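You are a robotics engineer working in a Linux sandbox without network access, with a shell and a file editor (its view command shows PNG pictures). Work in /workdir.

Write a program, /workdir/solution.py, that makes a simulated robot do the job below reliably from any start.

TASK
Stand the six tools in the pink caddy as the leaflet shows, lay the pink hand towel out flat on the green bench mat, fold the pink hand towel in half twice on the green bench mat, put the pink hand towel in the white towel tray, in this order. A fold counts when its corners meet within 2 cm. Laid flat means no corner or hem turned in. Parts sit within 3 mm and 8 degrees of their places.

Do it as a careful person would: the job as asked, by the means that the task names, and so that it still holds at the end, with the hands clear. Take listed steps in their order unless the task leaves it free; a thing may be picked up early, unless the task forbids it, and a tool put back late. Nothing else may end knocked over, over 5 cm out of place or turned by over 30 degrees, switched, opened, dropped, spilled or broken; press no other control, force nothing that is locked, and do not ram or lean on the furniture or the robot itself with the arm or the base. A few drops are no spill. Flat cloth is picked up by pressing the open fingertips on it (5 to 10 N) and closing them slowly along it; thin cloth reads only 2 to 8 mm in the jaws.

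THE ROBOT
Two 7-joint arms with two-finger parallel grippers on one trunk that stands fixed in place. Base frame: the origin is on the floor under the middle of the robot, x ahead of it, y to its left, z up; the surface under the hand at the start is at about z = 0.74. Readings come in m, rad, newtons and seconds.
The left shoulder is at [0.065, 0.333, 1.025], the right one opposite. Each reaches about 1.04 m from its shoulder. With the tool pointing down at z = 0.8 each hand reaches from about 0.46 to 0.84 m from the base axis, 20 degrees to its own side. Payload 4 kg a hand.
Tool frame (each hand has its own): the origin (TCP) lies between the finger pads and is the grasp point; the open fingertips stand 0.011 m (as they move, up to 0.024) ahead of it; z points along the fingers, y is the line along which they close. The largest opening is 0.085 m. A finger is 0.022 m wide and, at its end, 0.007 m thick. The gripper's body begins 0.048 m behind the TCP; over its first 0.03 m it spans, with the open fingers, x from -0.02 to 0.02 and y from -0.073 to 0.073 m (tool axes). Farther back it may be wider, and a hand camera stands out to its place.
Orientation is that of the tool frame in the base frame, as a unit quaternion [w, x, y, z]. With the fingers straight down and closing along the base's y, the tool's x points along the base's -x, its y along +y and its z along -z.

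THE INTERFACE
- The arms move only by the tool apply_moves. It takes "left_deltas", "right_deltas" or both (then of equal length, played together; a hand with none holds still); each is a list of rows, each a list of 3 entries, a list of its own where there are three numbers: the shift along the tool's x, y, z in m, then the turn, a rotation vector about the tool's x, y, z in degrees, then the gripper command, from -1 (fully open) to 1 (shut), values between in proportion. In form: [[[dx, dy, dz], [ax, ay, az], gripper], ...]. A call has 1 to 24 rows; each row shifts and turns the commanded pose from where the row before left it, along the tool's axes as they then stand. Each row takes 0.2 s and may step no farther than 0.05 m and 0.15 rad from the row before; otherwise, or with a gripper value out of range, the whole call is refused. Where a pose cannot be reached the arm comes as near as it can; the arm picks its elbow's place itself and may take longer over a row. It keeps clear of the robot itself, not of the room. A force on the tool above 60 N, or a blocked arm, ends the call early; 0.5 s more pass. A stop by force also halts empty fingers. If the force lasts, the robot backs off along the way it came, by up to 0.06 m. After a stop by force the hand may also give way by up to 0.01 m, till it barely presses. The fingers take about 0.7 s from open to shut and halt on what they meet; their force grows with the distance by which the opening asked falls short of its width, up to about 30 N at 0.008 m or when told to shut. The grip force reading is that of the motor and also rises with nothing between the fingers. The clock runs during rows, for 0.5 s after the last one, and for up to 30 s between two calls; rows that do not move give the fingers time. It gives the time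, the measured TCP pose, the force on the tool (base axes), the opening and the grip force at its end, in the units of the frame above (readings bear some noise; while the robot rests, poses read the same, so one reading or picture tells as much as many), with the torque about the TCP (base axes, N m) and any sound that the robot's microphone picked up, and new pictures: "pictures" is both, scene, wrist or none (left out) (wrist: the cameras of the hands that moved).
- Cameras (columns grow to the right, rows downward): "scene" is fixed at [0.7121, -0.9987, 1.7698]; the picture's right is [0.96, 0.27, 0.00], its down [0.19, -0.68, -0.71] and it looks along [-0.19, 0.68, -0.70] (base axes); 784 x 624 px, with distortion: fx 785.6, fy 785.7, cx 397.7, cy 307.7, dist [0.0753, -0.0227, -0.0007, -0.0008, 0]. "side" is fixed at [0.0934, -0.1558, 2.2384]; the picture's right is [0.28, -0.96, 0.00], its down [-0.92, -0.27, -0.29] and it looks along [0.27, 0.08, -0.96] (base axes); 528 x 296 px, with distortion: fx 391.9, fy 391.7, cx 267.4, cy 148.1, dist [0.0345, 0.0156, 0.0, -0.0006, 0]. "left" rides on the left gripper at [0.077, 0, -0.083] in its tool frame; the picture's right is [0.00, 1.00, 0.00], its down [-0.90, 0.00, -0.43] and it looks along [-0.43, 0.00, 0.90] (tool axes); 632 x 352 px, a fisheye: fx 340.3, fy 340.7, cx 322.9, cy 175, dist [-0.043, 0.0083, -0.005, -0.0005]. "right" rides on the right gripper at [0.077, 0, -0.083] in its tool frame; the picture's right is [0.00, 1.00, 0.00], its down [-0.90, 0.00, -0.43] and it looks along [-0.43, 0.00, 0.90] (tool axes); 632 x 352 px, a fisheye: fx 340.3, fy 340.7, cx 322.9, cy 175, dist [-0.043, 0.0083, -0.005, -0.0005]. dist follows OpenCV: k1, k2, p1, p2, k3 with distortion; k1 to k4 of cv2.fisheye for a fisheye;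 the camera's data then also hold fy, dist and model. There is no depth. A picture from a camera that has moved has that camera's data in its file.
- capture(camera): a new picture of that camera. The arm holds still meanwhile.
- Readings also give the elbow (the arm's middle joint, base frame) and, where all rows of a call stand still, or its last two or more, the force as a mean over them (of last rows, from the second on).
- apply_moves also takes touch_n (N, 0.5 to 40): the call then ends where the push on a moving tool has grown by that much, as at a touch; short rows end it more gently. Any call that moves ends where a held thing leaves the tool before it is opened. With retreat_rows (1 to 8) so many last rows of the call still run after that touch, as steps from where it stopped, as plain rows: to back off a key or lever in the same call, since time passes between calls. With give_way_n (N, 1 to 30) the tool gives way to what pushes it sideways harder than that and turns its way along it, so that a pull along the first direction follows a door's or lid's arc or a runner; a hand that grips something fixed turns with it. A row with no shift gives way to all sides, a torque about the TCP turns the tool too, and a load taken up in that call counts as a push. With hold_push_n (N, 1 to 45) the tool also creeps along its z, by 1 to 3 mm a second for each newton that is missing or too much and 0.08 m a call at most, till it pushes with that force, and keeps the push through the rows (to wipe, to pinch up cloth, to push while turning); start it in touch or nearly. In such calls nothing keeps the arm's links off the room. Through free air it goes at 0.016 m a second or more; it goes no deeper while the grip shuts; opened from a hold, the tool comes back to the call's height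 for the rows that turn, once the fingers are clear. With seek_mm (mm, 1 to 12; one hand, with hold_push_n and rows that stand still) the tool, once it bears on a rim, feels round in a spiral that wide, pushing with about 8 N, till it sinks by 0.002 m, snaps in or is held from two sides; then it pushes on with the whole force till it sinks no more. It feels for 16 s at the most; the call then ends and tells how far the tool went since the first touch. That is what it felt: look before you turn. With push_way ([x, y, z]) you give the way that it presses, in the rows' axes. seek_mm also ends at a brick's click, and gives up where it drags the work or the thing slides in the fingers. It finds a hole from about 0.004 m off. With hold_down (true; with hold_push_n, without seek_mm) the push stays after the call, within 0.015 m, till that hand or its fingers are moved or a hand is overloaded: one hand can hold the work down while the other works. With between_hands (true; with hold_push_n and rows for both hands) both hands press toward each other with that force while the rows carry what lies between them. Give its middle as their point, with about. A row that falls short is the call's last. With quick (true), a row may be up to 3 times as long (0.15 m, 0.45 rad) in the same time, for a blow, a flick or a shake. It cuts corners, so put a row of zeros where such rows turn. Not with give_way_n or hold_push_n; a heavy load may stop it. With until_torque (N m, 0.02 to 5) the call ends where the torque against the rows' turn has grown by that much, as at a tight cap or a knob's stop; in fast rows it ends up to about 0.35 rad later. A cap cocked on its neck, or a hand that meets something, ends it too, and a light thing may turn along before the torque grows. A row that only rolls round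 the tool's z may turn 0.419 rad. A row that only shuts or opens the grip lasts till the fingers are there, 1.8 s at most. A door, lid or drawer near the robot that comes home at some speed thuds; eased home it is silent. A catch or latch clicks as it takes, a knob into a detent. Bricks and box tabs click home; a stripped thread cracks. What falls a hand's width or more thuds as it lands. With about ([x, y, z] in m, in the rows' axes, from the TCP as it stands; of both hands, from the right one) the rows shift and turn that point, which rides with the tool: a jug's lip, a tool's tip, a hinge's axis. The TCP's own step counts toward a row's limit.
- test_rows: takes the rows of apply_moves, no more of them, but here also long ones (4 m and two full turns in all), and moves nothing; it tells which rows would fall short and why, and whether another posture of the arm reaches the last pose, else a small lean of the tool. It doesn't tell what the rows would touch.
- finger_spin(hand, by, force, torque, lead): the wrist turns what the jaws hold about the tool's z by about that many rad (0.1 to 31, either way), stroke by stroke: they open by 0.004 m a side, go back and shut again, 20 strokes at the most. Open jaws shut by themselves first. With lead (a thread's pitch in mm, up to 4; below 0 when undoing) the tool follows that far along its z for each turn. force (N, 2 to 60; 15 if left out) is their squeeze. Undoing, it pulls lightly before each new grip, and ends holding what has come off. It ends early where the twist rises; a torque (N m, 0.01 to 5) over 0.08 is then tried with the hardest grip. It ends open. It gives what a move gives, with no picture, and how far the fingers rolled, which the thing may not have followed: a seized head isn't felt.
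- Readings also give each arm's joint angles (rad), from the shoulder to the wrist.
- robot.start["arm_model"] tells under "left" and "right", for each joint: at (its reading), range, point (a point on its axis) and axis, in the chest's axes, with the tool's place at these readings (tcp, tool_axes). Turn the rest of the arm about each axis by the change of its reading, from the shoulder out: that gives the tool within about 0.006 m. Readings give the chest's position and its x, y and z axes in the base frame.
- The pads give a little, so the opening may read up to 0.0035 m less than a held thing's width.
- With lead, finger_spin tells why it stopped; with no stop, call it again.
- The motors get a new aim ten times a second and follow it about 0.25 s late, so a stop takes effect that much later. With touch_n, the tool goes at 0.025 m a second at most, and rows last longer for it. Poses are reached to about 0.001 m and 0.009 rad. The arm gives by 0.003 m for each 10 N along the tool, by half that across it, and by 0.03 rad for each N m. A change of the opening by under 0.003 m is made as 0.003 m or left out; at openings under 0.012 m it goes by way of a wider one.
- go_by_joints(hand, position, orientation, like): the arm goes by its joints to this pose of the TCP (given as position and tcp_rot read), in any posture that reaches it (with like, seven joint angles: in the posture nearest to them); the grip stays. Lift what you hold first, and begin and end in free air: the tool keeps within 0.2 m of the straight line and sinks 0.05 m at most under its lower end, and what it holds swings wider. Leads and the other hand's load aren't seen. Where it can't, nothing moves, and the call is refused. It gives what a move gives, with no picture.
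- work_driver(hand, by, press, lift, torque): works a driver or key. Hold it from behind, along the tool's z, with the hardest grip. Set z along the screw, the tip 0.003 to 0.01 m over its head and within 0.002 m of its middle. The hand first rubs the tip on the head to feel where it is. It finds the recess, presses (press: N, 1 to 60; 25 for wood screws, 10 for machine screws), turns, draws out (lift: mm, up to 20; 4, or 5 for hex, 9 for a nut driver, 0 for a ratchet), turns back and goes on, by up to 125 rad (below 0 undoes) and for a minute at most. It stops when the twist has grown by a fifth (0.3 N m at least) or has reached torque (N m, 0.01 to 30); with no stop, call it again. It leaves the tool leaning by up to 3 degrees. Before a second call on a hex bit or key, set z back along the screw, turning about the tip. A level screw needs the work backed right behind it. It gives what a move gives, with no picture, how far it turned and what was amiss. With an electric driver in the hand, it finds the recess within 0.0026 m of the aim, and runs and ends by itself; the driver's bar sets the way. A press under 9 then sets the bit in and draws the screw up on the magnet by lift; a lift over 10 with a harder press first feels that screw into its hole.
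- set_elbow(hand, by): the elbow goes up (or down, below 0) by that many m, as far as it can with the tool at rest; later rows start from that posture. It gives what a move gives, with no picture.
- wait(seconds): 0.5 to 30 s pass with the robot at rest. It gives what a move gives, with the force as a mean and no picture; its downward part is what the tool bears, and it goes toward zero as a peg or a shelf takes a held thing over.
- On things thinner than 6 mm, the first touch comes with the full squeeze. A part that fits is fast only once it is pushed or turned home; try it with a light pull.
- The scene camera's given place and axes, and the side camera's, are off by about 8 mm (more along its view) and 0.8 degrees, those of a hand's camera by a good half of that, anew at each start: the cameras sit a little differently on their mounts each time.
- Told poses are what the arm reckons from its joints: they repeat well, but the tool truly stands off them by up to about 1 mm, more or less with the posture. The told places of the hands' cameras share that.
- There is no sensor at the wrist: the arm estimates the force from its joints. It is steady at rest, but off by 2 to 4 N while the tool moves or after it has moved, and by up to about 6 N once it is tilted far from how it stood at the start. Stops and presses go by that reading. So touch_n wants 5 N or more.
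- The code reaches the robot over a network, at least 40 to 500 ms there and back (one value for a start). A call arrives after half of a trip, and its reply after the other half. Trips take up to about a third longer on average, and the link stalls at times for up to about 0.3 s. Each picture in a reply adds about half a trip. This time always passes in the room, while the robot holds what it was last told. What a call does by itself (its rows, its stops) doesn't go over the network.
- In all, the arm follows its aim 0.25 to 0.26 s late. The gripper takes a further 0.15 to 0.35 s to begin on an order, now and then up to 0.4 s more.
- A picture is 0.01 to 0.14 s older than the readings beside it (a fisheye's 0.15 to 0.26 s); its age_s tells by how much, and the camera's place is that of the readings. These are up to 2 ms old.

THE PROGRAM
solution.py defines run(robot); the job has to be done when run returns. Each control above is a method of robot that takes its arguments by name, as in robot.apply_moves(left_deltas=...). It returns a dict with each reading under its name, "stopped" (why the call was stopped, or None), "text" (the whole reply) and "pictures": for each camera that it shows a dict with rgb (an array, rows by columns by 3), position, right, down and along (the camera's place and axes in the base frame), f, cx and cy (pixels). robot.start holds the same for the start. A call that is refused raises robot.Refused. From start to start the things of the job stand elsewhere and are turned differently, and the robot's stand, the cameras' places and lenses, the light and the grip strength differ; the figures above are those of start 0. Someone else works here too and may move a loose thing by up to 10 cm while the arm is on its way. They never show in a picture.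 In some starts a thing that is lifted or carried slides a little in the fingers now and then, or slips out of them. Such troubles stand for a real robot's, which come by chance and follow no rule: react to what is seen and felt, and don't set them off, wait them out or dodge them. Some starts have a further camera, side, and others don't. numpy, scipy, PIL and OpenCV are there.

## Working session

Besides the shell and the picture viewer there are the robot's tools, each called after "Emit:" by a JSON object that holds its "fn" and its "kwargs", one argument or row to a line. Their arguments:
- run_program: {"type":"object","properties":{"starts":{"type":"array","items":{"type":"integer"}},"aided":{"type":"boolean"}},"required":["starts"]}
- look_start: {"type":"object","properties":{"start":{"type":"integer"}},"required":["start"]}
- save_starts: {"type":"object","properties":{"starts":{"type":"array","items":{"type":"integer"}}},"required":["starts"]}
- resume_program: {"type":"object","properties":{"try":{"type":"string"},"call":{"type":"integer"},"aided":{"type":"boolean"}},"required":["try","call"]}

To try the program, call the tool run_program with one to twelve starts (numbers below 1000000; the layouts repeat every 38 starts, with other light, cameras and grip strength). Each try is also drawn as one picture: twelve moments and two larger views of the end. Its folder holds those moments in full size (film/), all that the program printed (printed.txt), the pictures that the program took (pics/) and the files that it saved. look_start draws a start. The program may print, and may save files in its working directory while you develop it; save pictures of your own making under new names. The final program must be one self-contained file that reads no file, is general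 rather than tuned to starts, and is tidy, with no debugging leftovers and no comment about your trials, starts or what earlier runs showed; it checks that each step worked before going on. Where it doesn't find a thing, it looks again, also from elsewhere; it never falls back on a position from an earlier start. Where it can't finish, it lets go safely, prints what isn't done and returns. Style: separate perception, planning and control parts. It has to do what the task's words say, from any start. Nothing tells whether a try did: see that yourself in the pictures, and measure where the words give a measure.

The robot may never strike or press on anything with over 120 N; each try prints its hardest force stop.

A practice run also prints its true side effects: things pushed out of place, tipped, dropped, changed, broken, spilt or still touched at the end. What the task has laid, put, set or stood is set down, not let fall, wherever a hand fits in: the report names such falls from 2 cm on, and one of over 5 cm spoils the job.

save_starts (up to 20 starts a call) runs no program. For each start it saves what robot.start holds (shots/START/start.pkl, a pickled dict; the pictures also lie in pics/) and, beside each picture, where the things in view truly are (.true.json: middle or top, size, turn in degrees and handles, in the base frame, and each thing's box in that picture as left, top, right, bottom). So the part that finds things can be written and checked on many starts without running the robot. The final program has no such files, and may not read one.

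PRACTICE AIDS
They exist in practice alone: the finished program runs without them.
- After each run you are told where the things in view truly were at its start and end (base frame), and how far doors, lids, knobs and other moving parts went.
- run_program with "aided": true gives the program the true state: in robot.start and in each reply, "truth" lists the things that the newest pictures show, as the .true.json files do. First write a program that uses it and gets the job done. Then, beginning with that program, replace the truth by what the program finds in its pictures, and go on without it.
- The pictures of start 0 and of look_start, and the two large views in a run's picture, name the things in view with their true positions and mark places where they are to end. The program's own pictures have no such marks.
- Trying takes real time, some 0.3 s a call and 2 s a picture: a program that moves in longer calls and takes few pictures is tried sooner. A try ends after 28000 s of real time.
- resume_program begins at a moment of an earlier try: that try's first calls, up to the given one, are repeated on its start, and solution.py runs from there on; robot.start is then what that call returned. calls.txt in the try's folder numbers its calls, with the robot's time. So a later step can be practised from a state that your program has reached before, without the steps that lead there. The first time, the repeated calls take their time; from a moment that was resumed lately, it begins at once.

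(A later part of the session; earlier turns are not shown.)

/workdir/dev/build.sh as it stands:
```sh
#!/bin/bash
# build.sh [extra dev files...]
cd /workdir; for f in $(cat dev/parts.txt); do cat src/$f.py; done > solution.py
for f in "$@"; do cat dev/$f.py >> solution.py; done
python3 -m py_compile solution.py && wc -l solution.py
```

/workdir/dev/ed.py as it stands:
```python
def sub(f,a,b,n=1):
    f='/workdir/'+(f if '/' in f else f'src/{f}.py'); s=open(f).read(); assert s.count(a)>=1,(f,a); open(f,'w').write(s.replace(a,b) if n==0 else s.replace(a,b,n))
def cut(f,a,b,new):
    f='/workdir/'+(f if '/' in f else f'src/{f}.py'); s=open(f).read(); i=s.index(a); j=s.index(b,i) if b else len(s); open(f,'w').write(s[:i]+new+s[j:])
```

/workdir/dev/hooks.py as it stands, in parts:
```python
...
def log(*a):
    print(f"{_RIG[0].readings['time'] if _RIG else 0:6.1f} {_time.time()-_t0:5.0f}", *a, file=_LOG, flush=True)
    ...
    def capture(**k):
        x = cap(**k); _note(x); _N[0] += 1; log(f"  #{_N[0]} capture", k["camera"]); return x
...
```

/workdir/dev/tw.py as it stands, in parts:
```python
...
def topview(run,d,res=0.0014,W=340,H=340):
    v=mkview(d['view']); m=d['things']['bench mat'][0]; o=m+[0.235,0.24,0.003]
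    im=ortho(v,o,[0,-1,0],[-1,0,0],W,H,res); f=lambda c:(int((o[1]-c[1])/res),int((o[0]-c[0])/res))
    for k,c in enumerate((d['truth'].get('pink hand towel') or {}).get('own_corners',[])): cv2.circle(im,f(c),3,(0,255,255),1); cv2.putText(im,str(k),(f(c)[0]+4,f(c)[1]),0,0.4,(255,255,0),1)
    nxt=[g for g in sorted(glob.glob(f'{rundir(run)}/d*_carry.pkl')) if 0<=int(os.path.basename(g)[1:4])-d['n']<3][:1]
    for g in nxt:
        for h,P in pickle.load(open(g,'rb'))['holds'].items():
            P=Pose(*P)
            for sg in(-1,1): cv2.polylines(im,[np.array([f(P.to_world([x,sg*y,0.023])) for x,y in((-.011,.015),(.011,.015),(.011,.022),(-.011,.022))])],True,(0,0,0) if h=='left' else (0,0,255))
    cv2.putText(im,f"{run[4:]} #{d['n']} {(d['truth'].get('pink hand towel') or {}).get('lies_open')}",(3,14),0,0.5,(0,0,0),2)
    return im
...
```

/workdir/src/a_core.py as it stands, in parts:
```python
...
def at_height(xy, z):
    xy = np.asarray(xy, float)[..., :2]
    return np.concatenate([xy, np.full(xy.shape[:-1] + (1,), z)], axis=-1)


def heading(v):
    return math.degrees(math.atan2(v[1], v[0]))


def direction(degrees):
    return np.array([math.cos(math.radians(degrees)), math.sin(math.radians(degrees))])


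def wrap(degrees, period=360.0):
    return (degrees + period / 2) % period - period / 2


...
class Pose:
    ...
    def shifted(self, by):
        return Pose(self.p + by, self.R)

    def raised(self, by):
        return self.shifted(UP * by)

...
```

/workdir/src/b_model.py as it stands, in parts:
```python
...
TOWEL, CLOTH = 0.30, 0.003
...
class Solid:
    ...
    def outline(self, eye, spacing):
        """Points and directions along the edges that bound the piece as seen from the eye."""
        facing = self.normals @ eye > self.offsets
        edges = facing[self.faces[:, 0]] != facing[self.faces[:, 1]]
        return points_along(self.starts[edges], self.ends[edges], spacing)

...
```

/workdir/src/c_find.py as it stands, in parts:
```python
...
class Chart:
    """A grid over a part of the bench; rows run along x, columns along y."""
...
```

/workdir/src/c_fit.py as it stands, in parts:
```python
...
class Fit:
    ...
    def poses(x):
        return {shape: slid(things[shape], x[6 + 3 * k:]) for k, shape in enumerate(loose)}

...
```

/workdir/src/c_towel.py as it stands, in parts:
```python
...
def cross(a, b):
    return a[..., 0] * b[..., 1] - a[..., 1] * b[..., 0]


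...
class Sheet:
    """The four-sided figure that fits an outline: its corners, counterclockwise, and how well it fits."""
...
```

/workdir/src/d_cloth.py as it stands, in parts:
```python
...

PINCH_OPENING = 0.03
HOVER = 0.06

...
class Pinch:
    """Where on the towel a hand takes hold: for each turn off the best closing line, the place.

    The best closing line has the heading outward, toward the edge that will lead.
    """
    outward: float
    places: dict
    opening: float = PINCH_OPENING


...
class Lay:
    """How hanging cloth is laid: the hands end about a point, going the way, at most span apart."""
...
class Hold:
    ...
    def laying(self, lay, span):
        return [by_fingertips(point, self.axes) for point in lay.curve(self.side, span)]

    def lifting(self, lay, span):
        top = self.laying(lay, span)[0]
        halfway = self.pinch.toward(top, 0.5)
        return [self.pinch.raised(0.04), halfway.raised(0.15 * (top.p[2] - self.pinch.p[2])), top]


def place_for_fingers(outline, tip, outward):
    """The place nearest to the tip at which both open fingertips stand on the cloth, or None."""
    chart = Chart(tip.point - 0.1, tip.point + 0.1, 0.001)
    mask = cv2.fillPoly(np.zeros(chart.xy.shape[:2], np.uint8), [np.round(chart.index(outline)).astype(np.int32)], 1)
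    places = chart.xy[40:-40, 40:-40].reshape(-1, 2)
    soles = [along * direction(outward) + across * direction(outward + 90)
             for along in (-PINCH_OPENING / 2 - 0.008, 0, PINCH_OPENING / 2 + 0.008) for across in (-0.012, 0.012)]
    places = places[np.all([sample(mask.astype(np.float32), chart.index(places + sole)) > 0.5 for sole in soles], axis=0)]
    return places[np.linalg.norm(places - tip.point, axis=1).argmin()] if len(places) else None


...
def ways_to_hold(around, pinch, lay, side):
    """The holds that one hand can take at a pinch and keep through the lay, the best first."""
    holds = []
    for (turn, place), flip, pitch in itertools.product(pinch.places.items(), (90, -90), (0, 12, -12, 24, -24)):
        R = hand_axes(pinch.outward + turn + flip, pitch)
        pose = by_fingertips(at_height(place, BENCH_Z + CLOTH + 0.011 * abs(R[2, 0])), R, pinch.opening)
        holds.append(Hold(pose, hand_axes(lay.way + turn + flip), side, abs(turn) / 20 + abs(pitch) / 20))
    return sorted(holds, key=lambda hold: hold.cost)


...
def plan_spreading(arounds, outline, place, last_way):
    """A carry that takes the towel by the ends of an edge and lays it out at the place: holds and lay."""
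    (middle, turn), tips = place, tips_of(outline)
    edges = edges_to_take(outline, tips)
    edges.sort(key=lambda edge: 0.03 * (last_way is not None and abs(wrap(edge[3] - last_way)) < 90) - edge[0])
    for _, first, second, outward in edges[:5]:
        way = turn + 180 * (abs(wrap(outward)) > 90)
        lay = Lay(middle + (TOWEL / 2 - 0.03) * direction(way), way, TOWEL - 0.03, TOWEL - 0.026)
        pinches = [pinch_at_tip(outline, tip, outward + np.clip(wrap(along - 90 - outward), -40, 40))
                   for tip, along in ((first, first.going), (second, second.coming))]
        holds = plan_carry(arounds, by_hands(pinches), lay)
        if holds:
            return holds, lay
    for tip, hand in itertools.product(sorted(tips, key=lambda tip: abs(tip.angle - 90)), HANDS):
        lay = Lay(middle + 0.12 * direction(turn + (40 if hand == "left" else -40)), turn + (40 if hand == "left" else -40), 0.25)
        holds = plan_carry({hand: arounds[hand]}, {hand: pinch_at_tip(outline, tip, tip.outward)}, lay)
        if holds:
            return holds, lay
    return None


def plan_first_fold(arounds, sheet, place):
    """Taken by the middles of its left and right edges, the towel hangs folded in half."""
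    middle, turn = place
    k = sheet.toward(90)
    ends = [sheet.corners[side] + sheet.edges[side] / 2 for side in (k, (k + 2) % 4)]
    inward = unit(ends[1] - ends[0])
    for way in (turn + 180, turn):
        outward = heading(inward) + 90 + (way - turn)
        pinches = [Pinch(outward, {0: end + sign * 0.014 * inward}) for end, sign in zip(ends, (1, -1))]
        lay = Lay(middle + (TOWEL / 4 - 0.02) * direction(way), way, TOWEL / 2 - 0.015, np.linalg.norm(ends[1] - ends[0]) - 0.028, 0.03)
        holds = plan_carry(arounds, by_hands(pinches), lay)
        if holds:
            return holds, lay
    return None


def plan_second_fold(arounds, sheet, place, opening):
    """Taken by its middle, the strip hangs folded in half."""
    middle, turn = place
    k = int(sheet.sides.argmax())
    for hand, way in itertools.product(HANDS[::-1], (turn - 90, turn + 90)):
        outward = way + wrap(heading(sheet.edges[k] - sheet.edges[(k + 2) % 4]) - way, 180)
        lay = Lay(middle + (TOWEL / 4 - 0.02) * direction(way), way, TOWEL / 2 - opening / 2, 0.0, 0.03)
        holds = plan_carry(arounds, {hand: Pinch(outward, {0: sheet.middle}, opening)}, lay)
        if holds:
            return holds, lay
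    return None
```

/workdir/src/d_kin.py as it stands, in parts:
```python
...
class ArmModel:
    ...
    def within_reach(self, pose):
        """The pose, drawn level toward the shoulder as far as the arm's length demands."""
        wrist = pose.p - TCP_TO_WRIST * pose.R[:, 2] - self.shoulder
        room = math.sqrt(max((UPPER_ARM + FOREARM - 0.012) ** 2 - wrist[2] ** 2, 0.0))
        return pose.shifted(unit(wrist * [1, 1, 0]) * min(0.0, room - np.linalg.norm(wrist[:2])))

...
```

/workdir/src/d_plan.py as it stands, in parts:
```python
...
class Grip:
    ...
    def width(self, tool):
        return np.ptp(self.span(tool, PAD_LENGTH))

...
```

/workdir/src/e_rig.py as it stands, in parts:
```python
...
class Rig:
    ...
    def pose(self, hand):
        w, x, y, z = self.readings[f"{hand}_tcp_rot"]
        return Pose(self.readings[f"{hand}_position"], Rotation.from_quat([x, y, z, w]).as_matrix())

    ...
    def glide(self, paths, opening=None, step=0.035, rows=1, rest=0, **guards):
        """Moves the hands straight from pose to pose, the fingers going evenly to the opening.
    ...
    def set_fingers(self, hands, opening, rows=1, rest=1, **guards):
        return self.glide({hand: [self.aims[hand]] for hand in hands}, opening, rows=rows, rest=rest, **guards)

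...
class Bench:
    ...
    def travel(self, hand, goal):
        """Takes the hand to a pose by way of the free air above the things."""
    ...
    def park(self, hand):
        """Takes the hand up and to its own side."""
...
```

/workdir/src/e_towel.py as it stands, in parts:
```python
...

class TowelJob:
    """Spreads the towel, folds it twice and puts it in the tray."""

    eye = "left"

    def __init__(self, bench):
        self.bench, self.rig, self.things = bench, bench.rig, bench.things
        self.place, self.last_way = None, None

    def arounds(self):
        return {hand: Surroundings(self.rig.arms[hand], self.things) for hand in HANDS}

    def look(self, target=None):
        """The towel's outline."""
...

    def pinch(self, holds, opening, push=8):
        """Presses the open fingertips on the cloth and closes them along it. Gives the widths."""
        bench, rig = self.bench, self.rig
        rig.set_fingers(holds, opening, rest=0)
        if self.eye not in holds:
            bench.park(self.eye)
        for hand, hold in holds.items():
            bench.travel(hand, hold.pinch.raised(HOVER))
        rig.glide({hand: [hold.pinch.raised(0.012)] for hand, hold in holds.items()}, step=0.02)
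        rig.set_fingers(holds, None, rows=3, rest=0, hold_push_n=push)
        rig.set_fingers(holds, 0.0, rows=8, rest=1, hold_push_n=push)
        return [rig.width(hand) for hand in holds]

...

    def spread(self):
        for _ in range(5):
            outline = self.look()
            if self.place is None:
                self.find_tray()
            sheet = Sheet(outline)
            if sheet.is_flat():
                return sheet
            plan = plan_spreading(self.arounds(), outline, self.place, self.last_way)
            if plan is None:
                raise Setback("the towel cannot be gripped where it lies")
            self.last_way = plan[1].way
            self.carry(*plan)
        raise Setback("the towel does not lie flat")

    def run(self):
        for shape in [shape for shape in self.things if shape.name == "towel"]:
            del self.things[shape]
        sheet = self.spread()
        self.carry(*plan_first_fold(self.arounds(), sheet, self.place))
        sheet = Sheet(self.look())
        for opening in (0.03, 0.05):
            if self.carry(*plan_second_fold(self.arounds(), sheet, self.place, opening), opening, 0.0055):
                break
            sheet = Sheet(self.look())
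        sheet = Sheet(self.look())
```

View /workdir/view/v.png

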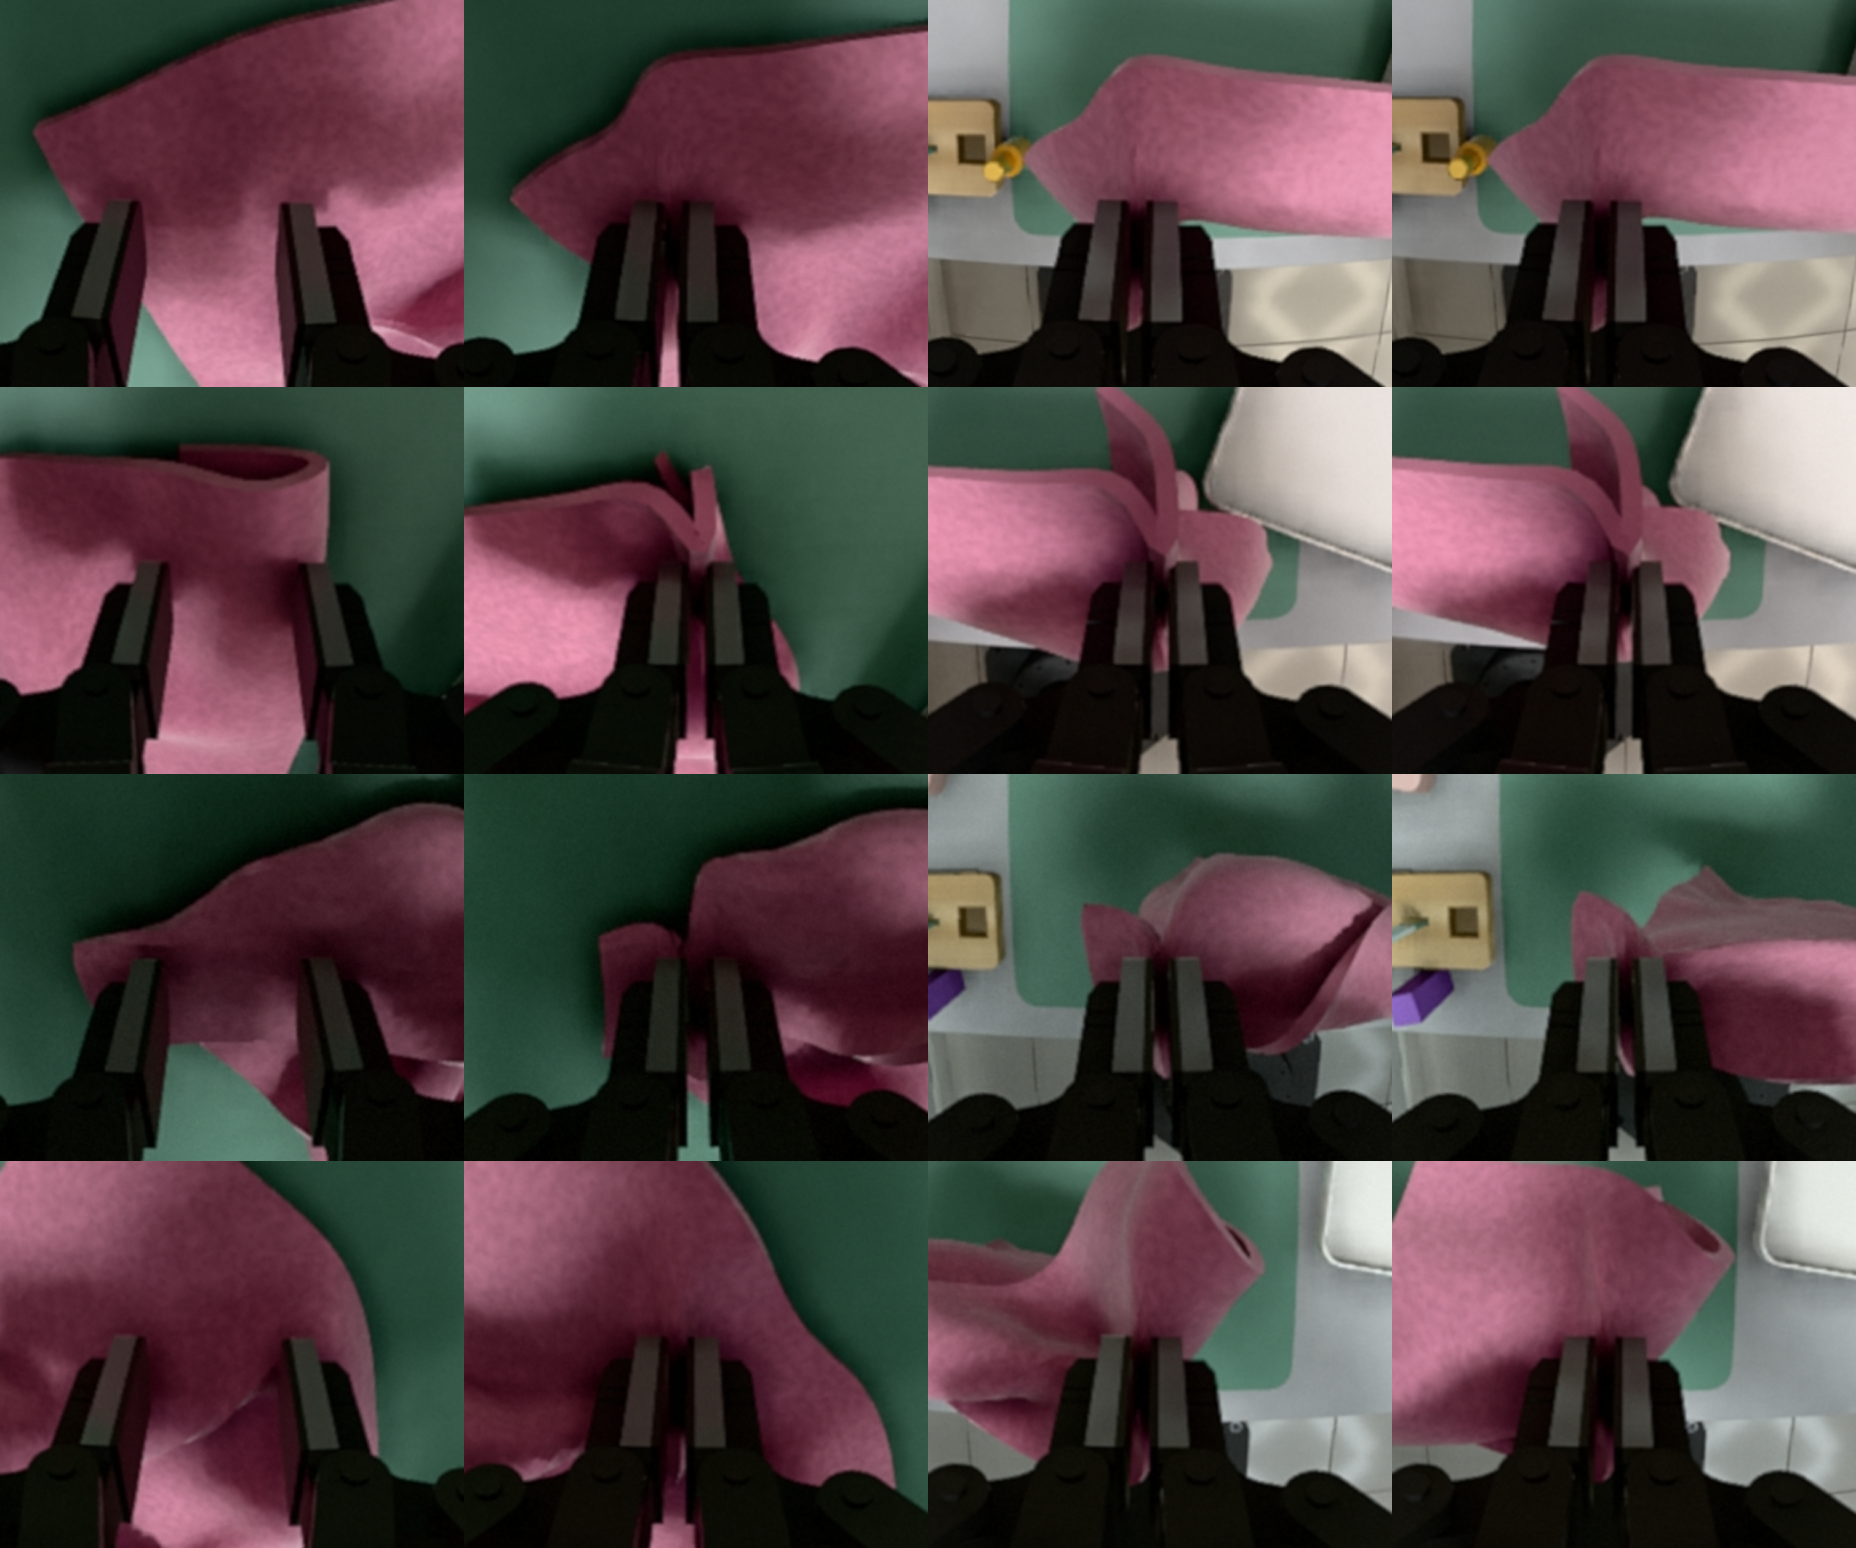

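```bash
cd /workdir && cat > /tmp/e4.py <<'EOF'
exec(open('dev/ed.py').read())
sub('d_cloth','PINCH_OPENING = 0.03\n','PINCH_OPENING = 0.05\n')
sub('d_cloth','''for along in (-PINCH_OPENING / 2 - 0.008, 0, PINCH_OPENING / 2 + 0.008) for across in (-0.012, 0.012)]''','''for along in (-PINCH_OPENING / 2 - 0.01, 0, PINCH_OPENING / 2 + 0.01) for across in (-0.014, 0.014)]''')
sub('d_cloth','Chart(tip.point - 0.1, tip.point + 0.1, 0.001)','Chart(tip.point - 0.11, tip.point + 0.11, 0.001)')
sub('d_cloth','''    opening: float = PINCH_OPENING
''','')
sub('d_cloth',', R, pinch.opening)',', R, PINCH_OPENING)')
sub('d_cloth','''lay = Lay(middle + (TOWEL / 2 - 0.03) * direction(way), way, TOWEL - 0.03, TOWEL - 0.026)''','''length = TOWEL - PINCH_OPENING - 0.01
        lay = Lay(middle + (length - TOWEL / 2) * direction(way), way, length + 0.01, TOWEL - 0.03)''')
sub('d_cloth','''lay = Lay(middle + (TOWEL / 4 - 0.02) * direction(way), way, TOWEL / 2 - 0.015, np.linalg.norm(ends[1] - ends[0]) - 0.028, 0.03)''','''lay = Lay(middle + (TOWEL / 4 - 0.025) * direction(way), way, TOWEL / 2 - 0.015, np.linalg.norm(ends[1] - ends[0]) - 0.03, 0.03)''')
sub('d_cloth','end + sign * 0.014 * inward','end + sign * 0.015 * inward')
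sub('d_cloth','def plan_second_fold(arounds, sheet, place, opening):','def plan_second_fold(arounds, sheet, place):')
sub('d_cloth','TOWEL / 2 - opening / 2, 0.0, 0.03)','TOWEL / 2 - 0.015, 0.0, 0.03)')
sub('d_cloth','{0: sheet.middle}, opening)','{0: sheet.middle})')
sub('d_cloth','[self.pinch.raised(0.04), halfway','[self.pinch.raised(0.05), halfway')
cut('e_towel','    def pinch(self, holds','    def spread(self):','''    def holding(self, hands):
        return [hand for hand in hands if self.rig.width(hand) > 0.0015]

    def pinch(self, poses):
        """Presses the open fingertips on the cloth, closes them along it, and lifts a little."""
        rig = self.rig
        rig.glide({hand: [pose.raised(0.012)] for hand, pose in poses.items()}, step=0.02)
        rig.glide({hand: [pose.raised(-0.002)] for hand, pose in poses.items()}, step=0.004, touch_n=10)
        rig.set_fingers(poses, None, rows=5, rest=0, hold_push_n=PUSH)
        rig.set_fingers(poses, 0.0, rows=ROWS, rest=0, hold_push_n=PUSH)
        for _ in range(2):
            if rig.glide({hand: [pose.raised(0.025)] for hand, pose in poses.items()}, step=0.01, rest=2):
                break

    def take_hold(self, holds):
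        """Pinches the towel with each of the hands; one that gets nothing tries again. True if all hold it."""
        bench, rig = self.bench, self.rig
        rig.set_fingers(holds, PINCH_OPENING, rest=0)
        if self.eye not in holds:
            bench.park(self.eye)
        for hand, hold in holds.items():
            bench.travel(hand, hold.pinch.raised(HOVER))
        empty = list(holds)
        for attempt in range(2):
            if attempt:
                rig.set_fingers(empty, PINCH_OPENING)
            self.pinch({hand: holds[hand].pinch for hand in empty})
            empty = [hand for hand in holds if hand not in self.holding(holds)]
            if not empty:
                return True
        rig.glide({hand: [hold.pinch.raised(0.008)] for hand, hold in holds.items()}, step=0.01)
        return False

    def let_go(self, hands, way=None):
        rig = self.rig
        ahead = np.zeros(3) if way is None else at_height(PINCH_OPENING / 2 * direction(way), 0.0)
        rig.glide({hand: [rig.aims[hand].shifted(ahead)] for hand in hands}, PINCH_OPENING, rows=5, rest=1)
        rig.glide({hand: [rig.arms[hand].within_reach(rig.aims[hand].raised(HOVER))] for hand in hands}, step=0.02)

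    def carry(self, holds, lay):
        """Pinches the towel, lifts it till it hangs free, draws it taut and lays it. True if it stayed in hand."""
        rig = self.rig
        if not self.take_hold(holds):
            self.let_go(holds)
            return False
        points = [hold.pinch.p for hold in holds.values()]
        span = min(np.linalg.norm(points[0] - points[-1]), lay.span)
        rig.glide({hand: hold.lifting(lay, span) for hand, hold in holds.items()}, step=0.025, rest=1)
        if lay.span > span + 0.002 and len(self.holding(holds)) == 2:
            if not rig.glide({hand: hold.laying(lay, lay.span)[:1] for hand, hold in holds.items()}, step=0.004, touch_n=5):
                span = np.linalg.norm(rig.pose("left").p - rig.pose("right").p) - 0.006
            else:
                span = lay.span
        rig.glide({hand: hold.laying(lay, span) for hand, hold in holds.items()}, step=0.025)
        kept = len(self.holding(holds)) == len(holds)
        self.let_go(holds, lay.way)
        return kept

''')
cut('e_towel','        for opening in (0.03, 0.05):',None,'''        self.carry(*plan_second_fold(self.arounds(), sheet, self.place))
        sheet = Sheet(self.look())
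''')
sub('e_towel','class TowelJob:','PUSH, ROWS = 8, 5\n\n\nclass TowelJob:')
sub('e_towel','for _ in range(5):\n            outline','for _ in range(4):\n            outline')
sub('dev/tw.py','((-.011,.015),(.011,.015),(.011,.022),(-.011,.022))','((-.011,.025),(.011,.025),(.011,.032),(-.011,.032))')
EOF
python3 /tmp/e4.py
cat > dev/cheat.py <<'EOF'

def edges_to_take(outline, tips):
    c = np.array(_T["pink hand towel"]["own_corners"])[:, :2]; found = []
    for i in range(4):
        pair = [min(tips, key=lambda t: np.linalg.norm(t.point - c[k % 4])) for k in (i, i + 1)]
        miss = sum(np.linalg.norm(t.point - c[k % 4]) for t, k in zip(pair, (i, i + 1)))
        if cross(pair[1].point - pair[0].point, outline.mean(0) - pair[0].point) < 0: pair = pair[::-1]
        e = pair[1].point - pair[0].point; outward = heading(e) - 90
        if np.linalg.norm(e) > 0.11 and abs(wrap(outward, 180)) < 80: found.append((-miss - 0.0002 * abs(wrap(outward, 180)), pair[0], pair[1], outward))
    return found
_pinch = TowelJob.pinch
def _p(job, poses):
    _pinch(job, poses)
    for h in poses: job.rig.robot.capture(camera=h)
TowelJob.pinch = _p
EOF
dev/build.sh hooks skip film cheat
```

```text
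2165 solution.py
```

Emit:
{"fn": "run_program", "kwargs": {
  "starts": [1,5,7,17],
  "aided": true
}}

```text
start 1: the program ran to its end; ended at 326 s after 106 calls; force stops 0; side effects: none; picture: runs/012_start1/film.png
truly, at the start (base frame, m): manicure caddy middle [0.704, 0.212, 0.76], turned -62.0 degrees; almond oil bottle middle [0.503, 0.072, 0.78], turned 151.0 degrees; shine block middle [0.565, 0.293, 0.785], turned -59.0 degrees; glass nail file middle [0.508, 0.148, 0.806], turned -90.0 degrees; dusting brush middle [0.449, 0.173, 0.789], turned 29.0 degrees; corrector pen middle [0.509, 0.23, 0.8], turned -90.0 degrees; balm stick middle [0.508, 0.27, 0.781], turned -90.0 degrees; pink hand towel middle [0.581, -0.135, 0.756], its own corners [[0.567, -0.107, 0.743], [0.521, -0.209, 0.743], [0.729, -0.183, 0.743], [0.679, 0.009, 0.745]], 47% lying open; green bench mat top [0.638, -0.12, 0.74], turned -90.0 degrees; towel tray top [0.624, -0.375, 0.744], turned -110.0 degrees; left manicure caddy parts board middle [0.508, 0.21, 0.752], turned -90.0 degrees; white towel tray middle [0.624, -0.375, 0.755], turned -110.0 degrees
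truly, at the end (base frame, m): manicure caddy middle [0.704, 0.212, 0.76], turned -62.0 degrees; almond oil bottle middle [0.503, 0.072, 0.78], turned 151.0 degrees; shine block middle [0.565, 0.293, 0.785], turned -59.0 degrees; glass nail file middle [0.508, 0.148, 0.806], turned -90.0 degrees; dusting brush middle [0.449, 0.173, 0.789], turned 29.0 degrees; corrector pen middle [0.509, 0.23, 0.8], turned -90.0 degrees; balm stick middle [0.508, 0.27, 0.781], turned -90.0 degrees; pink hand towel middle [0.651, -0.079, 0.745], its own corners [[0.48, 0.06, 0.749], [0.54, -0.177, 0.743], [0.811, -0.172, 0.743], [0.831, 0.03, 0.748]], 89% lying open; green bench mat top [0.638, -0.12, 0.74], turned -90.0 degrees; towel tray top [0.624, -0.375, 0.744], turned -110.0 degrees; manicure caddy leaflet middle [0.99, -0.135, 0.873], turned -88.0 degrees; white towel tray middle [0.624, -0.375, 0.755], turned -110.0 degrees; left manicure caddy parts board middle [0.508, 0.21, 0.752], turned -90.0 degrees
Not done: the towel does not lie flat.

start 5: the program ran to its end; ended at 266 s after 108 calls; force stops 0; side effects: none; picture: runs/012_start5/film.png
truly, at the start (base frame, m): manicure caddy middle [0.732, 0.298, 0.76], turned 70.0 degrees; almond oil bottle middle [0.576, 0.391, 0.78], turned -121.0 degrees; shine block middle [0.502, 0.172, 0.785], turned -177.0 degrees; glass nail file middle [0.571, 0.16, 0.806], turned -92.0 degrees; dusting brush middle [0.578, 0.325, 0.793], turned -92.0 degrees; corrector pen middle [0.576, 0.242, 0.8], turned -92.0 degrees; balm stick middle [0.576, 0.282, 0.781], turned -92.0 degrees; pink hand towel middle [0.614, -0.074, 0.759], its own corners [[0.59, -0.046, 0.743], [0.582, -0.171, 0.743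], [0.776, -0.061, 0.743], [0.604, 0.065, 0.765]], 38% lying open; green bench mat top [0.688, -0.07, 0.74], turned -90.0 degrees; towel tray top [0.65, -0.36, 0.744], turned -91.0 degrees; left manicure caddy parts board middle [0.574, 0.222, 0.752], turned -92.0 degrees
truly, at the end (base frame, m): manicure caddy middle [0.732, 0.298, 0.76], turned 70.0 degrees; almond oil bottle middle [0.576, 0.391, 0.78], turned -121.0 degrees; shine block middle [0.502, 0.172, 0.785], turned -177.0 degrees; glass nail file middle [0.571, 0.161, 0.806], turned -92.0 degrees; dusting brush middle [0.578, 0.326, 0.793], turned -92.0 degrees; corrector pen middle [0.576, 0.243, 0.8], turned -92.0 degrees; balm stick middle [0.576, 0.283, 0.781], turned -92.0 degrees; pink hand towel middle [0.644, -0.051, 0.744], its own corners [[0.473, 0.093, 0.744], [0.511, -0.174, 0.743], [0.815, -0.187, 0.743], [0.792, 0.044, 0.743]], 93% lying open; green bench mat top [0.688, -0.07, 0.74], turned -90.0 degrees; towel tray top [0.65, -0.36, 0.744], turned -91.0 degrees; white towel tray middle [0.65, -0.36, 0.755], turned -91.0 degrees; manicure caddy leaflet middle [1.004, -0.112, 0.873], turned -74.0 degrees; left manicure caddy parts board middle [0.574, 0.223, 0.752], turned -92.0 degrees
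Not done: the towel does not lie flat.

start 7: the program ran to its end; ended at 305 s after 106 calls; force stops 0; side effects: none; picture: runs/012_start7/film.png
truly, at the start (base frame, m): manicure caddy middle [0.675, 0.449, 0.76], turned -104.0 degrees; almond oil bottle middle [0.449, 0.415, 0.78], turned -90.0 degrees; shine block middle [0.452, 0.342, 0.785], turned 103.0 degrees; glass nail file middle [0.508, 0.348, 0.806], turned -90.0 degrees; dusting brush middle [0.56, 0.452, 0.789], turned 18.0 degrees; corrector pen middle [0.509, 0.43, 0.8], turned -90.0 degrees; balm stick middle [0.508, 0.47, 0.781], turned -90.0 degrees; pink hand towel middle [0.617, 0.053, 0.758], its own corners [[0.597, 0.086, 0.743], [0.569, -0.037, 0.743], [0.775, 0.042, 0.743], [0.624, 0.177, 0.746]], 36% lying open; green bench mat top [0.638, 0.08, 0.74], turned -90.0 degrees; towel tray top [0.659, -0.255, 0.744], turned -98.0 degrees; left manicure caddy parts board middle [0.508, 0.41, 0.752], turned -90.0 degrees
truly, at the end (base frame, m): manicure caddy middle [0.675, 0.449, 0.76], turned -104.0 degrees; almond oil bottle middle [0.449, 0.415, 0.78], turned -90.0 degrees; shine block middle [0.452, 0.342, 0.785], turned 103.0 degrees; glass nail file middle [0.508, 0.348, 0.806], turned -90.0 degrees; dusting brush middle [0.56, 0.452, 0.789], turned 18.0 degrees; corrector pen middle [0.509, 0.43, 0.8], turned -90.0 degrees; balm stick middle [0.508, 0.47, 0.781], turned -90.0 degrees; pink hand towel middle [0.649, 0.077, 0.745], its own corners [[0.536, 0.209, 0.743], [0.539, -0.059, 0.743], [0.755, -0.055, 0.743], [0.754, 0.218, 0.743]], 82% lying open; green bench mat top [0.638, 0.08, 0.74], turned -90.0 degrees; towel tray top [0.659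, -0.255, 0.744], turned -98.0 degrees; left manicure caddy parts board middle [0.508, 0.41, 0.752], turned -90.0 degrees; white towel tray middle [0.659, -0.255, 0.755], turned -98.0 degrees
Not done: the towel does not lie flat.

start 17: the program ran to its end; ended at 282 s after 108 calls; force stops 0; side effects: none; picture: runs/012_start17/film.png
truly, at the start (base frame, m): manicure caddy middle [0.709, 0.288, 0.76], turned -148.0 degrees; almond oil bottle middle [0.525, 0.283, 0.784], turned -87.0 degrees; shine block middle [0.472, 0.274, 0.785], turned -87.0 degrees; glass nail file middle [0.527, 0.242, 0.806], turned -87.0 degrees; dusting brush middle [0.45, 0.396, 0.789], turned -116.0 degrees; corrector pen middle [0.525, 0.324, 0.8], turned -87.0 degrees; balm stick middle [0.521, 0.364, 0.781], turned -87.0 degrees; pink hand towel middle [0.581, -0.04, 0.758], its own corners [[0.574, -0.004, 0.743], [0.513, -0.114, 0.743], [0.7, -0.161, 0.743], [0.706, 0.076, 0.745]], 45% lying open; green bench mat top [0.638, -0.02, 0.74], turned -90.0 degrees; towel tray top [0.589, -0.331, 0.744], turned -103.0 degrees; left manicure caddy parts board middle [0.524, 0.304, 0.752], turned -87.0 degrees; white towel tray middle [0.589, -0.331, 0.755], turned -103.0 degrees
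truly, at the end (base frame, m): manicure caddy middle [0.709, 0.288, 0.76], turned -148.0 degrees; almond oil bottle middle [0.525, 0.283, 0.784], turned -87.0 degrees; shine block middle [0.472, 0.274, 0.785], turned -87.0 degrees; glass nail file middle [0.527, 0.242, 0.806], turned -87.0 degrees; dusting brush middle [0.45, 0.396, 0.789], turned -116.0 degrees; corrector pen middle [0.525, 0.324, 0.8], turned -87.0 degrees; balm stick middle [0.521, 0.364, 0.781], turned -87.0 degrees; pink hand towel middle [0.598, -0.005, 0.744], its own corners [[0.445, 0.156, 0.743], [0.41, -0.121, 0.743], [0.732, -0.161, 0.743], [0.769, 0.087, 0.743]], 92% lying open; green bench mat top [0.638, -0.02, 0.74], turned -90.0 degrees; towel tray top [0.589, -0.331, 0.744], turned -103.0 degrees; white towel tray middle [0.589, -0.331, 0.755], turned -103.0 degrees; manicure caddy leaflet middle [0.993, 0.105, 0.873], turned -86.0 degrees; left manicure caddy parts board middle [0.524, 0.304, 0.752], turned -87.0 degrees
Not done: the towel does not lie flat.
```

```bash
cd /workdir; cat > dev/tl.sh <<'EOF'
#!/bin/bash
for r in "$@"; do echo "== $r"; grep -E "CARRY|hold_push|touch_n': [5-7]\}|TOWEL|SHEET|left the|SETBACK|NOTE" /workdir/runs/$r/log.txt | grep -vE "w=0.0(49|50|5 |51)" | sed -E "s/^ +//; s/ +/ /g; s/ e=\[[^]]*\] \[[^]]*\]//g; s/0\.([0-9]{3})[0-9]?/.\1/g; s/\{'hold_push_n': [0-9]+\}/HP/; s/\[\.[0-9]+, -?\.?[0-9.]+, /[/g; s/, /,/g; s/stopped in row ([0-9]+)/STOP\1/; s/the force on the.*//; s/SHEET \[\[.*\]\] /SHEET /; s/ diag \[[^]]*\]//" | cut -d' ' -f3- | cut -c1-170; done
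EOF
chmod +x dev/tl.sh; dev/tl.sh 012_start{1,17}; python3 dev/tw.py 012_start{1,5,7,17}
```

```text
== 012_start1
TOWEL look [[567,-107,743],[521,-209,743],[729,-183,743],[679,9,745]] sides [112,210,198,161] open 0.47 top .803
SHEET sides [144. 273. 239. 220.] dent 13.2 blunt [14. 10. 8. 15.] area .495
CARRY left [ .652 -.021 .763] yaw 114 cost 0.2 right [ .695 -.202 .763] yaw 97 cost 0.0 way -3 end [ .761 -.085]
#21 apply 5 HP | l [.767] F=[0.9,0.2,8.0] w=.004 gf=25.8 | r [.771] F=[-0.4,1.1,8.1] w=.008 gf=34.3 
#26 apply 11 {'touch_n': 5} | l [1.0327] F=[-1.1,-3.1,-0.7] w=.004 gf=44.0 | r [1.0355] F=[0.0,2.2,0.6] w=.007 gf=32.6 STOP6 (left hand): 
TOWEL hang [[521,8,743],[507,-204,743],[473,-160,990],[488,49,995]] sides [212,253,210,257] open 0.14 top 1.028
TOWEL laid [[538,21,743],[559,-179,743],[773,-176,742],[785,34,744]] sides [201,214,210,247] open 0.71 top 0.77
TOWEL look [[541,22,743],[559,-179,743],[809,-177,743],[826,28,745]] sides [202,250,206,285] open 0.8 top 0.77
SHEET sides [350. 240. 316. 246.] dent 36.0 blunt [49. 2. 6. 6.] area .872
CARRY left [.783 .015 .766] yaw 103 cost 2.5 right [ .775 -.194 .765] yaw 83 cost 0.6 way -3 end [ .761 -.085]
#46 apply 5 HP | l [.768] F=[-2.4,0.3,8.7] w=.005 gf=30.8 | r [.771] F=[-0.5,-0.9,7.4] w=.008 gf=42.9 
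#51 apply 9 {'touch_n': 5} | l [1.0352] F=[1.4,-5.3,-1.4] w=.005 gf=29.7 | r [1.0329] F=[-0.3,5.1,0.5] w=.007 gf=40.1 STOP3 (left hand): 
TOWEL hang [[531,56,755],[519,-168,744],[477,-160,983],[484,51,998]] sides [225,243,212,248] open 0.15 top 1.029
TOWEL laid [[530,55,743],[542,-169,743],[777,-171,743],[778,39,745]] sides [224,235,210,249] open 0.79 top .767
TOWEL look [[530,55,743],[544,-171,743],[810,-175,743],[826,25,744]] sides [226,266,201,298] open 0.87 top .766
SHEET sides [348. 232. 326. 288.] dent 34.2 blunt [51. 2. 5. 10.] area .945
CARRY left [.784 .007 .766] yaw 108 cost 2.5 right [ .777 -.194 .765] yaw 89 cost 0.6 way -3 end [ .761 -.085]
#71 apply 5 HP | l [.769] F=[-2.6,0.9,8.4] w=.004 gf=30.9 | r [.771] F=[-1.4,0.0,8.9] w=.008 gf=29.5 
#76 apply 9 {'touch_n': 5} | l [1.0341] F=[-0.2,-2.8,1.1] w=.004 gf=30.4 | r [1.0353] F=[0.3,4.7,0.5] w=.008 gf=29.0 STOP3 (right hand): 
TOWEL hang [[512,59,743],[524,-194,745],[474,-158,986],[480,53,996]] sides [253,249,211,255] open 0.18 top 1.026
TOWEL laid [[511,59,743],[533,-192,743],[777,-174,742],[782,26,746]] sides [252,245,200,273] open 0.79 top .765
TOWEL look [[511,59,743],[533,-192,743],[810,-176,743],[823,14,743]] sides [252,277,190,315] open 0.86 top .766
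SHEET sides [332. 240. 321. 281.] dent 19.4 blunt [25. 0. 14. 16.] area .932
CARRY left [.775 .005 .766] yaw 110 cost 3.5 right [ .778 -.194 .765] yaw 90 cost 0.6 way -3 end [ .761 -.085]
#96 apply 5 HP | l [.769] F=[0.8,-1.1,8.6] w=.006 gf=23.0 | r [.771] F=[-2.2,0.7,8.2] w=.008 gf=27.5 
#101 apply 9 {'touch_n': 5} | l [1.0349] F=[-0.7,-4.0,-1.4] w=.005 gf=43.7 | r [1.036] F=[-1.9,5.1,0.7] w=.008 gf=27.9 STOP3 (right hand): 
TOWEL hang [[445,78,745],[516,-185,743],[477,-156,990],[487,48,992]] sides [272,252,204,252] open 0.15 top 1.027
TOWEL laid [[478,59,749],[540,-177,743],[777,-169,742],[783,35,744]] sides [244,237,204,306] open 0.81 top .771
SETBACK the towel does not lie flat
== 012_start17
TOWEL look [[574,-4,743],[513,-114,743],[700,-161,743],[706,76,745]] sides [126,193,237,154] open 0.45 top 0.81
SHEET sides [237. 244. 218. 156.] dent 17.8 blunt [ 4. 5. 17. 13.] area .489
CARRY left [.676 .051 .763] yaw 102 cost 0.0 right [ .665 -.137 .763] yaw 82 cost 0.0 way -3 end [ .706 -.020]
#21 apply 5 HP | l [.767] F=[-0.2,-2.6,7.4] w=.004 gf=41.0 | r [.767] F=[-0.9,0.4,7.7] w=.004 gf=41.2 
#26 apply 11 {'touch_n': 5} | l [1.034] F=[-0.6,-3.6,0.4] w=.004 gf=41.1 | r [1.0329] F=[0.1,0.7,0.6] w=.004 gf=40.4 STOP9 (right hand): 
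TOWEL hang [[490,122,743],[450,-147,743],[421,-144,994],[437,132,994]] sides [272,253,276,257] open 0.18 top 1.026
TOWEL laid [[492,126,743],[471,-147,743],[717,-155,743],[732,114,743]] sides [274,246,269,240] open 0.8 top .773
TOWEL look [[493,126,743],[471,-147,743],[730,-153,743],[771,107,746]] sides [274,259,263,279] open 0.84 top .772
SHEET sides [275. 275. 317. 277.] dent 13.6 blunt [1. 4. 8. 3.] area .900
CARRY left [.733 .097 .763] yaw 77 cost 0.0 right [ .691 -.136 .763] yaw 94 cost 0.0 way -3 end [ .706 -.020]
#46 apply 5 HP | l [.767] F=[-0.7,-2.6,6.8] w=.004 gf=40.5 | r [.767] F=[1.0,0.1,8.5] w=.007 gf=29.2 
#51 apply 5 {'touch_n': 5} | l [1.0338] F=[-1.0,-4.7,-0.6] w=.004 gf=41.1 | r [1.0339] F=[-0.5,4.4,1.9] w=.007 gf=29.6 STOP3 (right hand): 
TOWEL hang [[475,87,743],[410,-178,751],[422,-147,994],[435,130,993]] sides [273,245,277,257] open 0.14 top 1.03
TOWEL laid [[475,92,743],[445,-179,743],[717,-160,743],[731,116,743]] sides [273,273,276,257] open 0.79 top .774
TOWEL look [[475,92,743],[445,-179,743],[750,-156,743],[748,109,744]] sides [273,306,265,274] open 0.84 top .776
SHEET sides [278. 309. 269. 283.] dent 11.9 blunt [ 1. 11. 5. 1.] area .900
CARRY left [.485 .084 .763] yaw -90 cost 0.5 right [ .478 -.155 .763] yaw -82 cost 0.5 way 177 end [ .527 -.011]
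#71 apply 5 HP | l [.770] F=[0.1,-1.9,7.6] w=.004 gf=40.9 | r [.767] F=[1.6,-0.6,8.0] w=.004 gf=40.6 
#76 apply 4 {'touch_n': 5} | l [1.0306] F=[0.6,-3.2,-1.0] w=.004 gf=41.3 | r [1.0315] F=[-1.0,2.6,0.8] w=.004 gf=41.2 STOP4 (right hand): 
TOWEL hang [[828,100,971],[810,-168,990],[799,-157,743],[855,115,744]] sides [269,247,278,229] open 0.14 top 1.025
TOWEL laid [[563,107,743],[535,-146,743],[809,-161,743],[822,117,748]] sides [255,274,278,259] open 0.87 top .772
TOWEL look [[564,106,743],[528,-148,743],[809,-161,743],[822,117,748]] sides [257,281,278,258] open 0.9 top .762
SHEET sides [322. 273. 306. 277.] dent 5.6 blunt [6. 3. 3. 4.] area .960
CARRY left [.781 .101 .766] yaw 108 cost 2.2 right [ .773 -.142 .765] yaw 83 cost 0.6 way -3 end [ .706 -.020]
#98 apply 5 HP | l [.768] F=[0.0,-2.9,9.6] w=.005 gf=26.4 | r [.768] F=[-2.1,1.0,8.4] w=.004 gf=41.0 
#103 apply 5 {'touch_n': 5} | l [1.037] F=[-0.4,-6.6,-0.5] w=.005 gf=27.0 | r [1.0361] F=[0.4,5.2,0.4] w=.004 gf=40.3 STOP4 (right hand): 
TOWEL hang [[419,168,755],[435,-101,743],[420,-144,1000],[427,133,999]] sides [270,261,277,247] open 0.13 top 1.03
TOWEL laid [[442,162,743],[404,-113,743],[716,-157,746],[725,112,743]] sides [278,315,269,287] open 0.87 top .767
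SETBACK the towel does not lie flat
```

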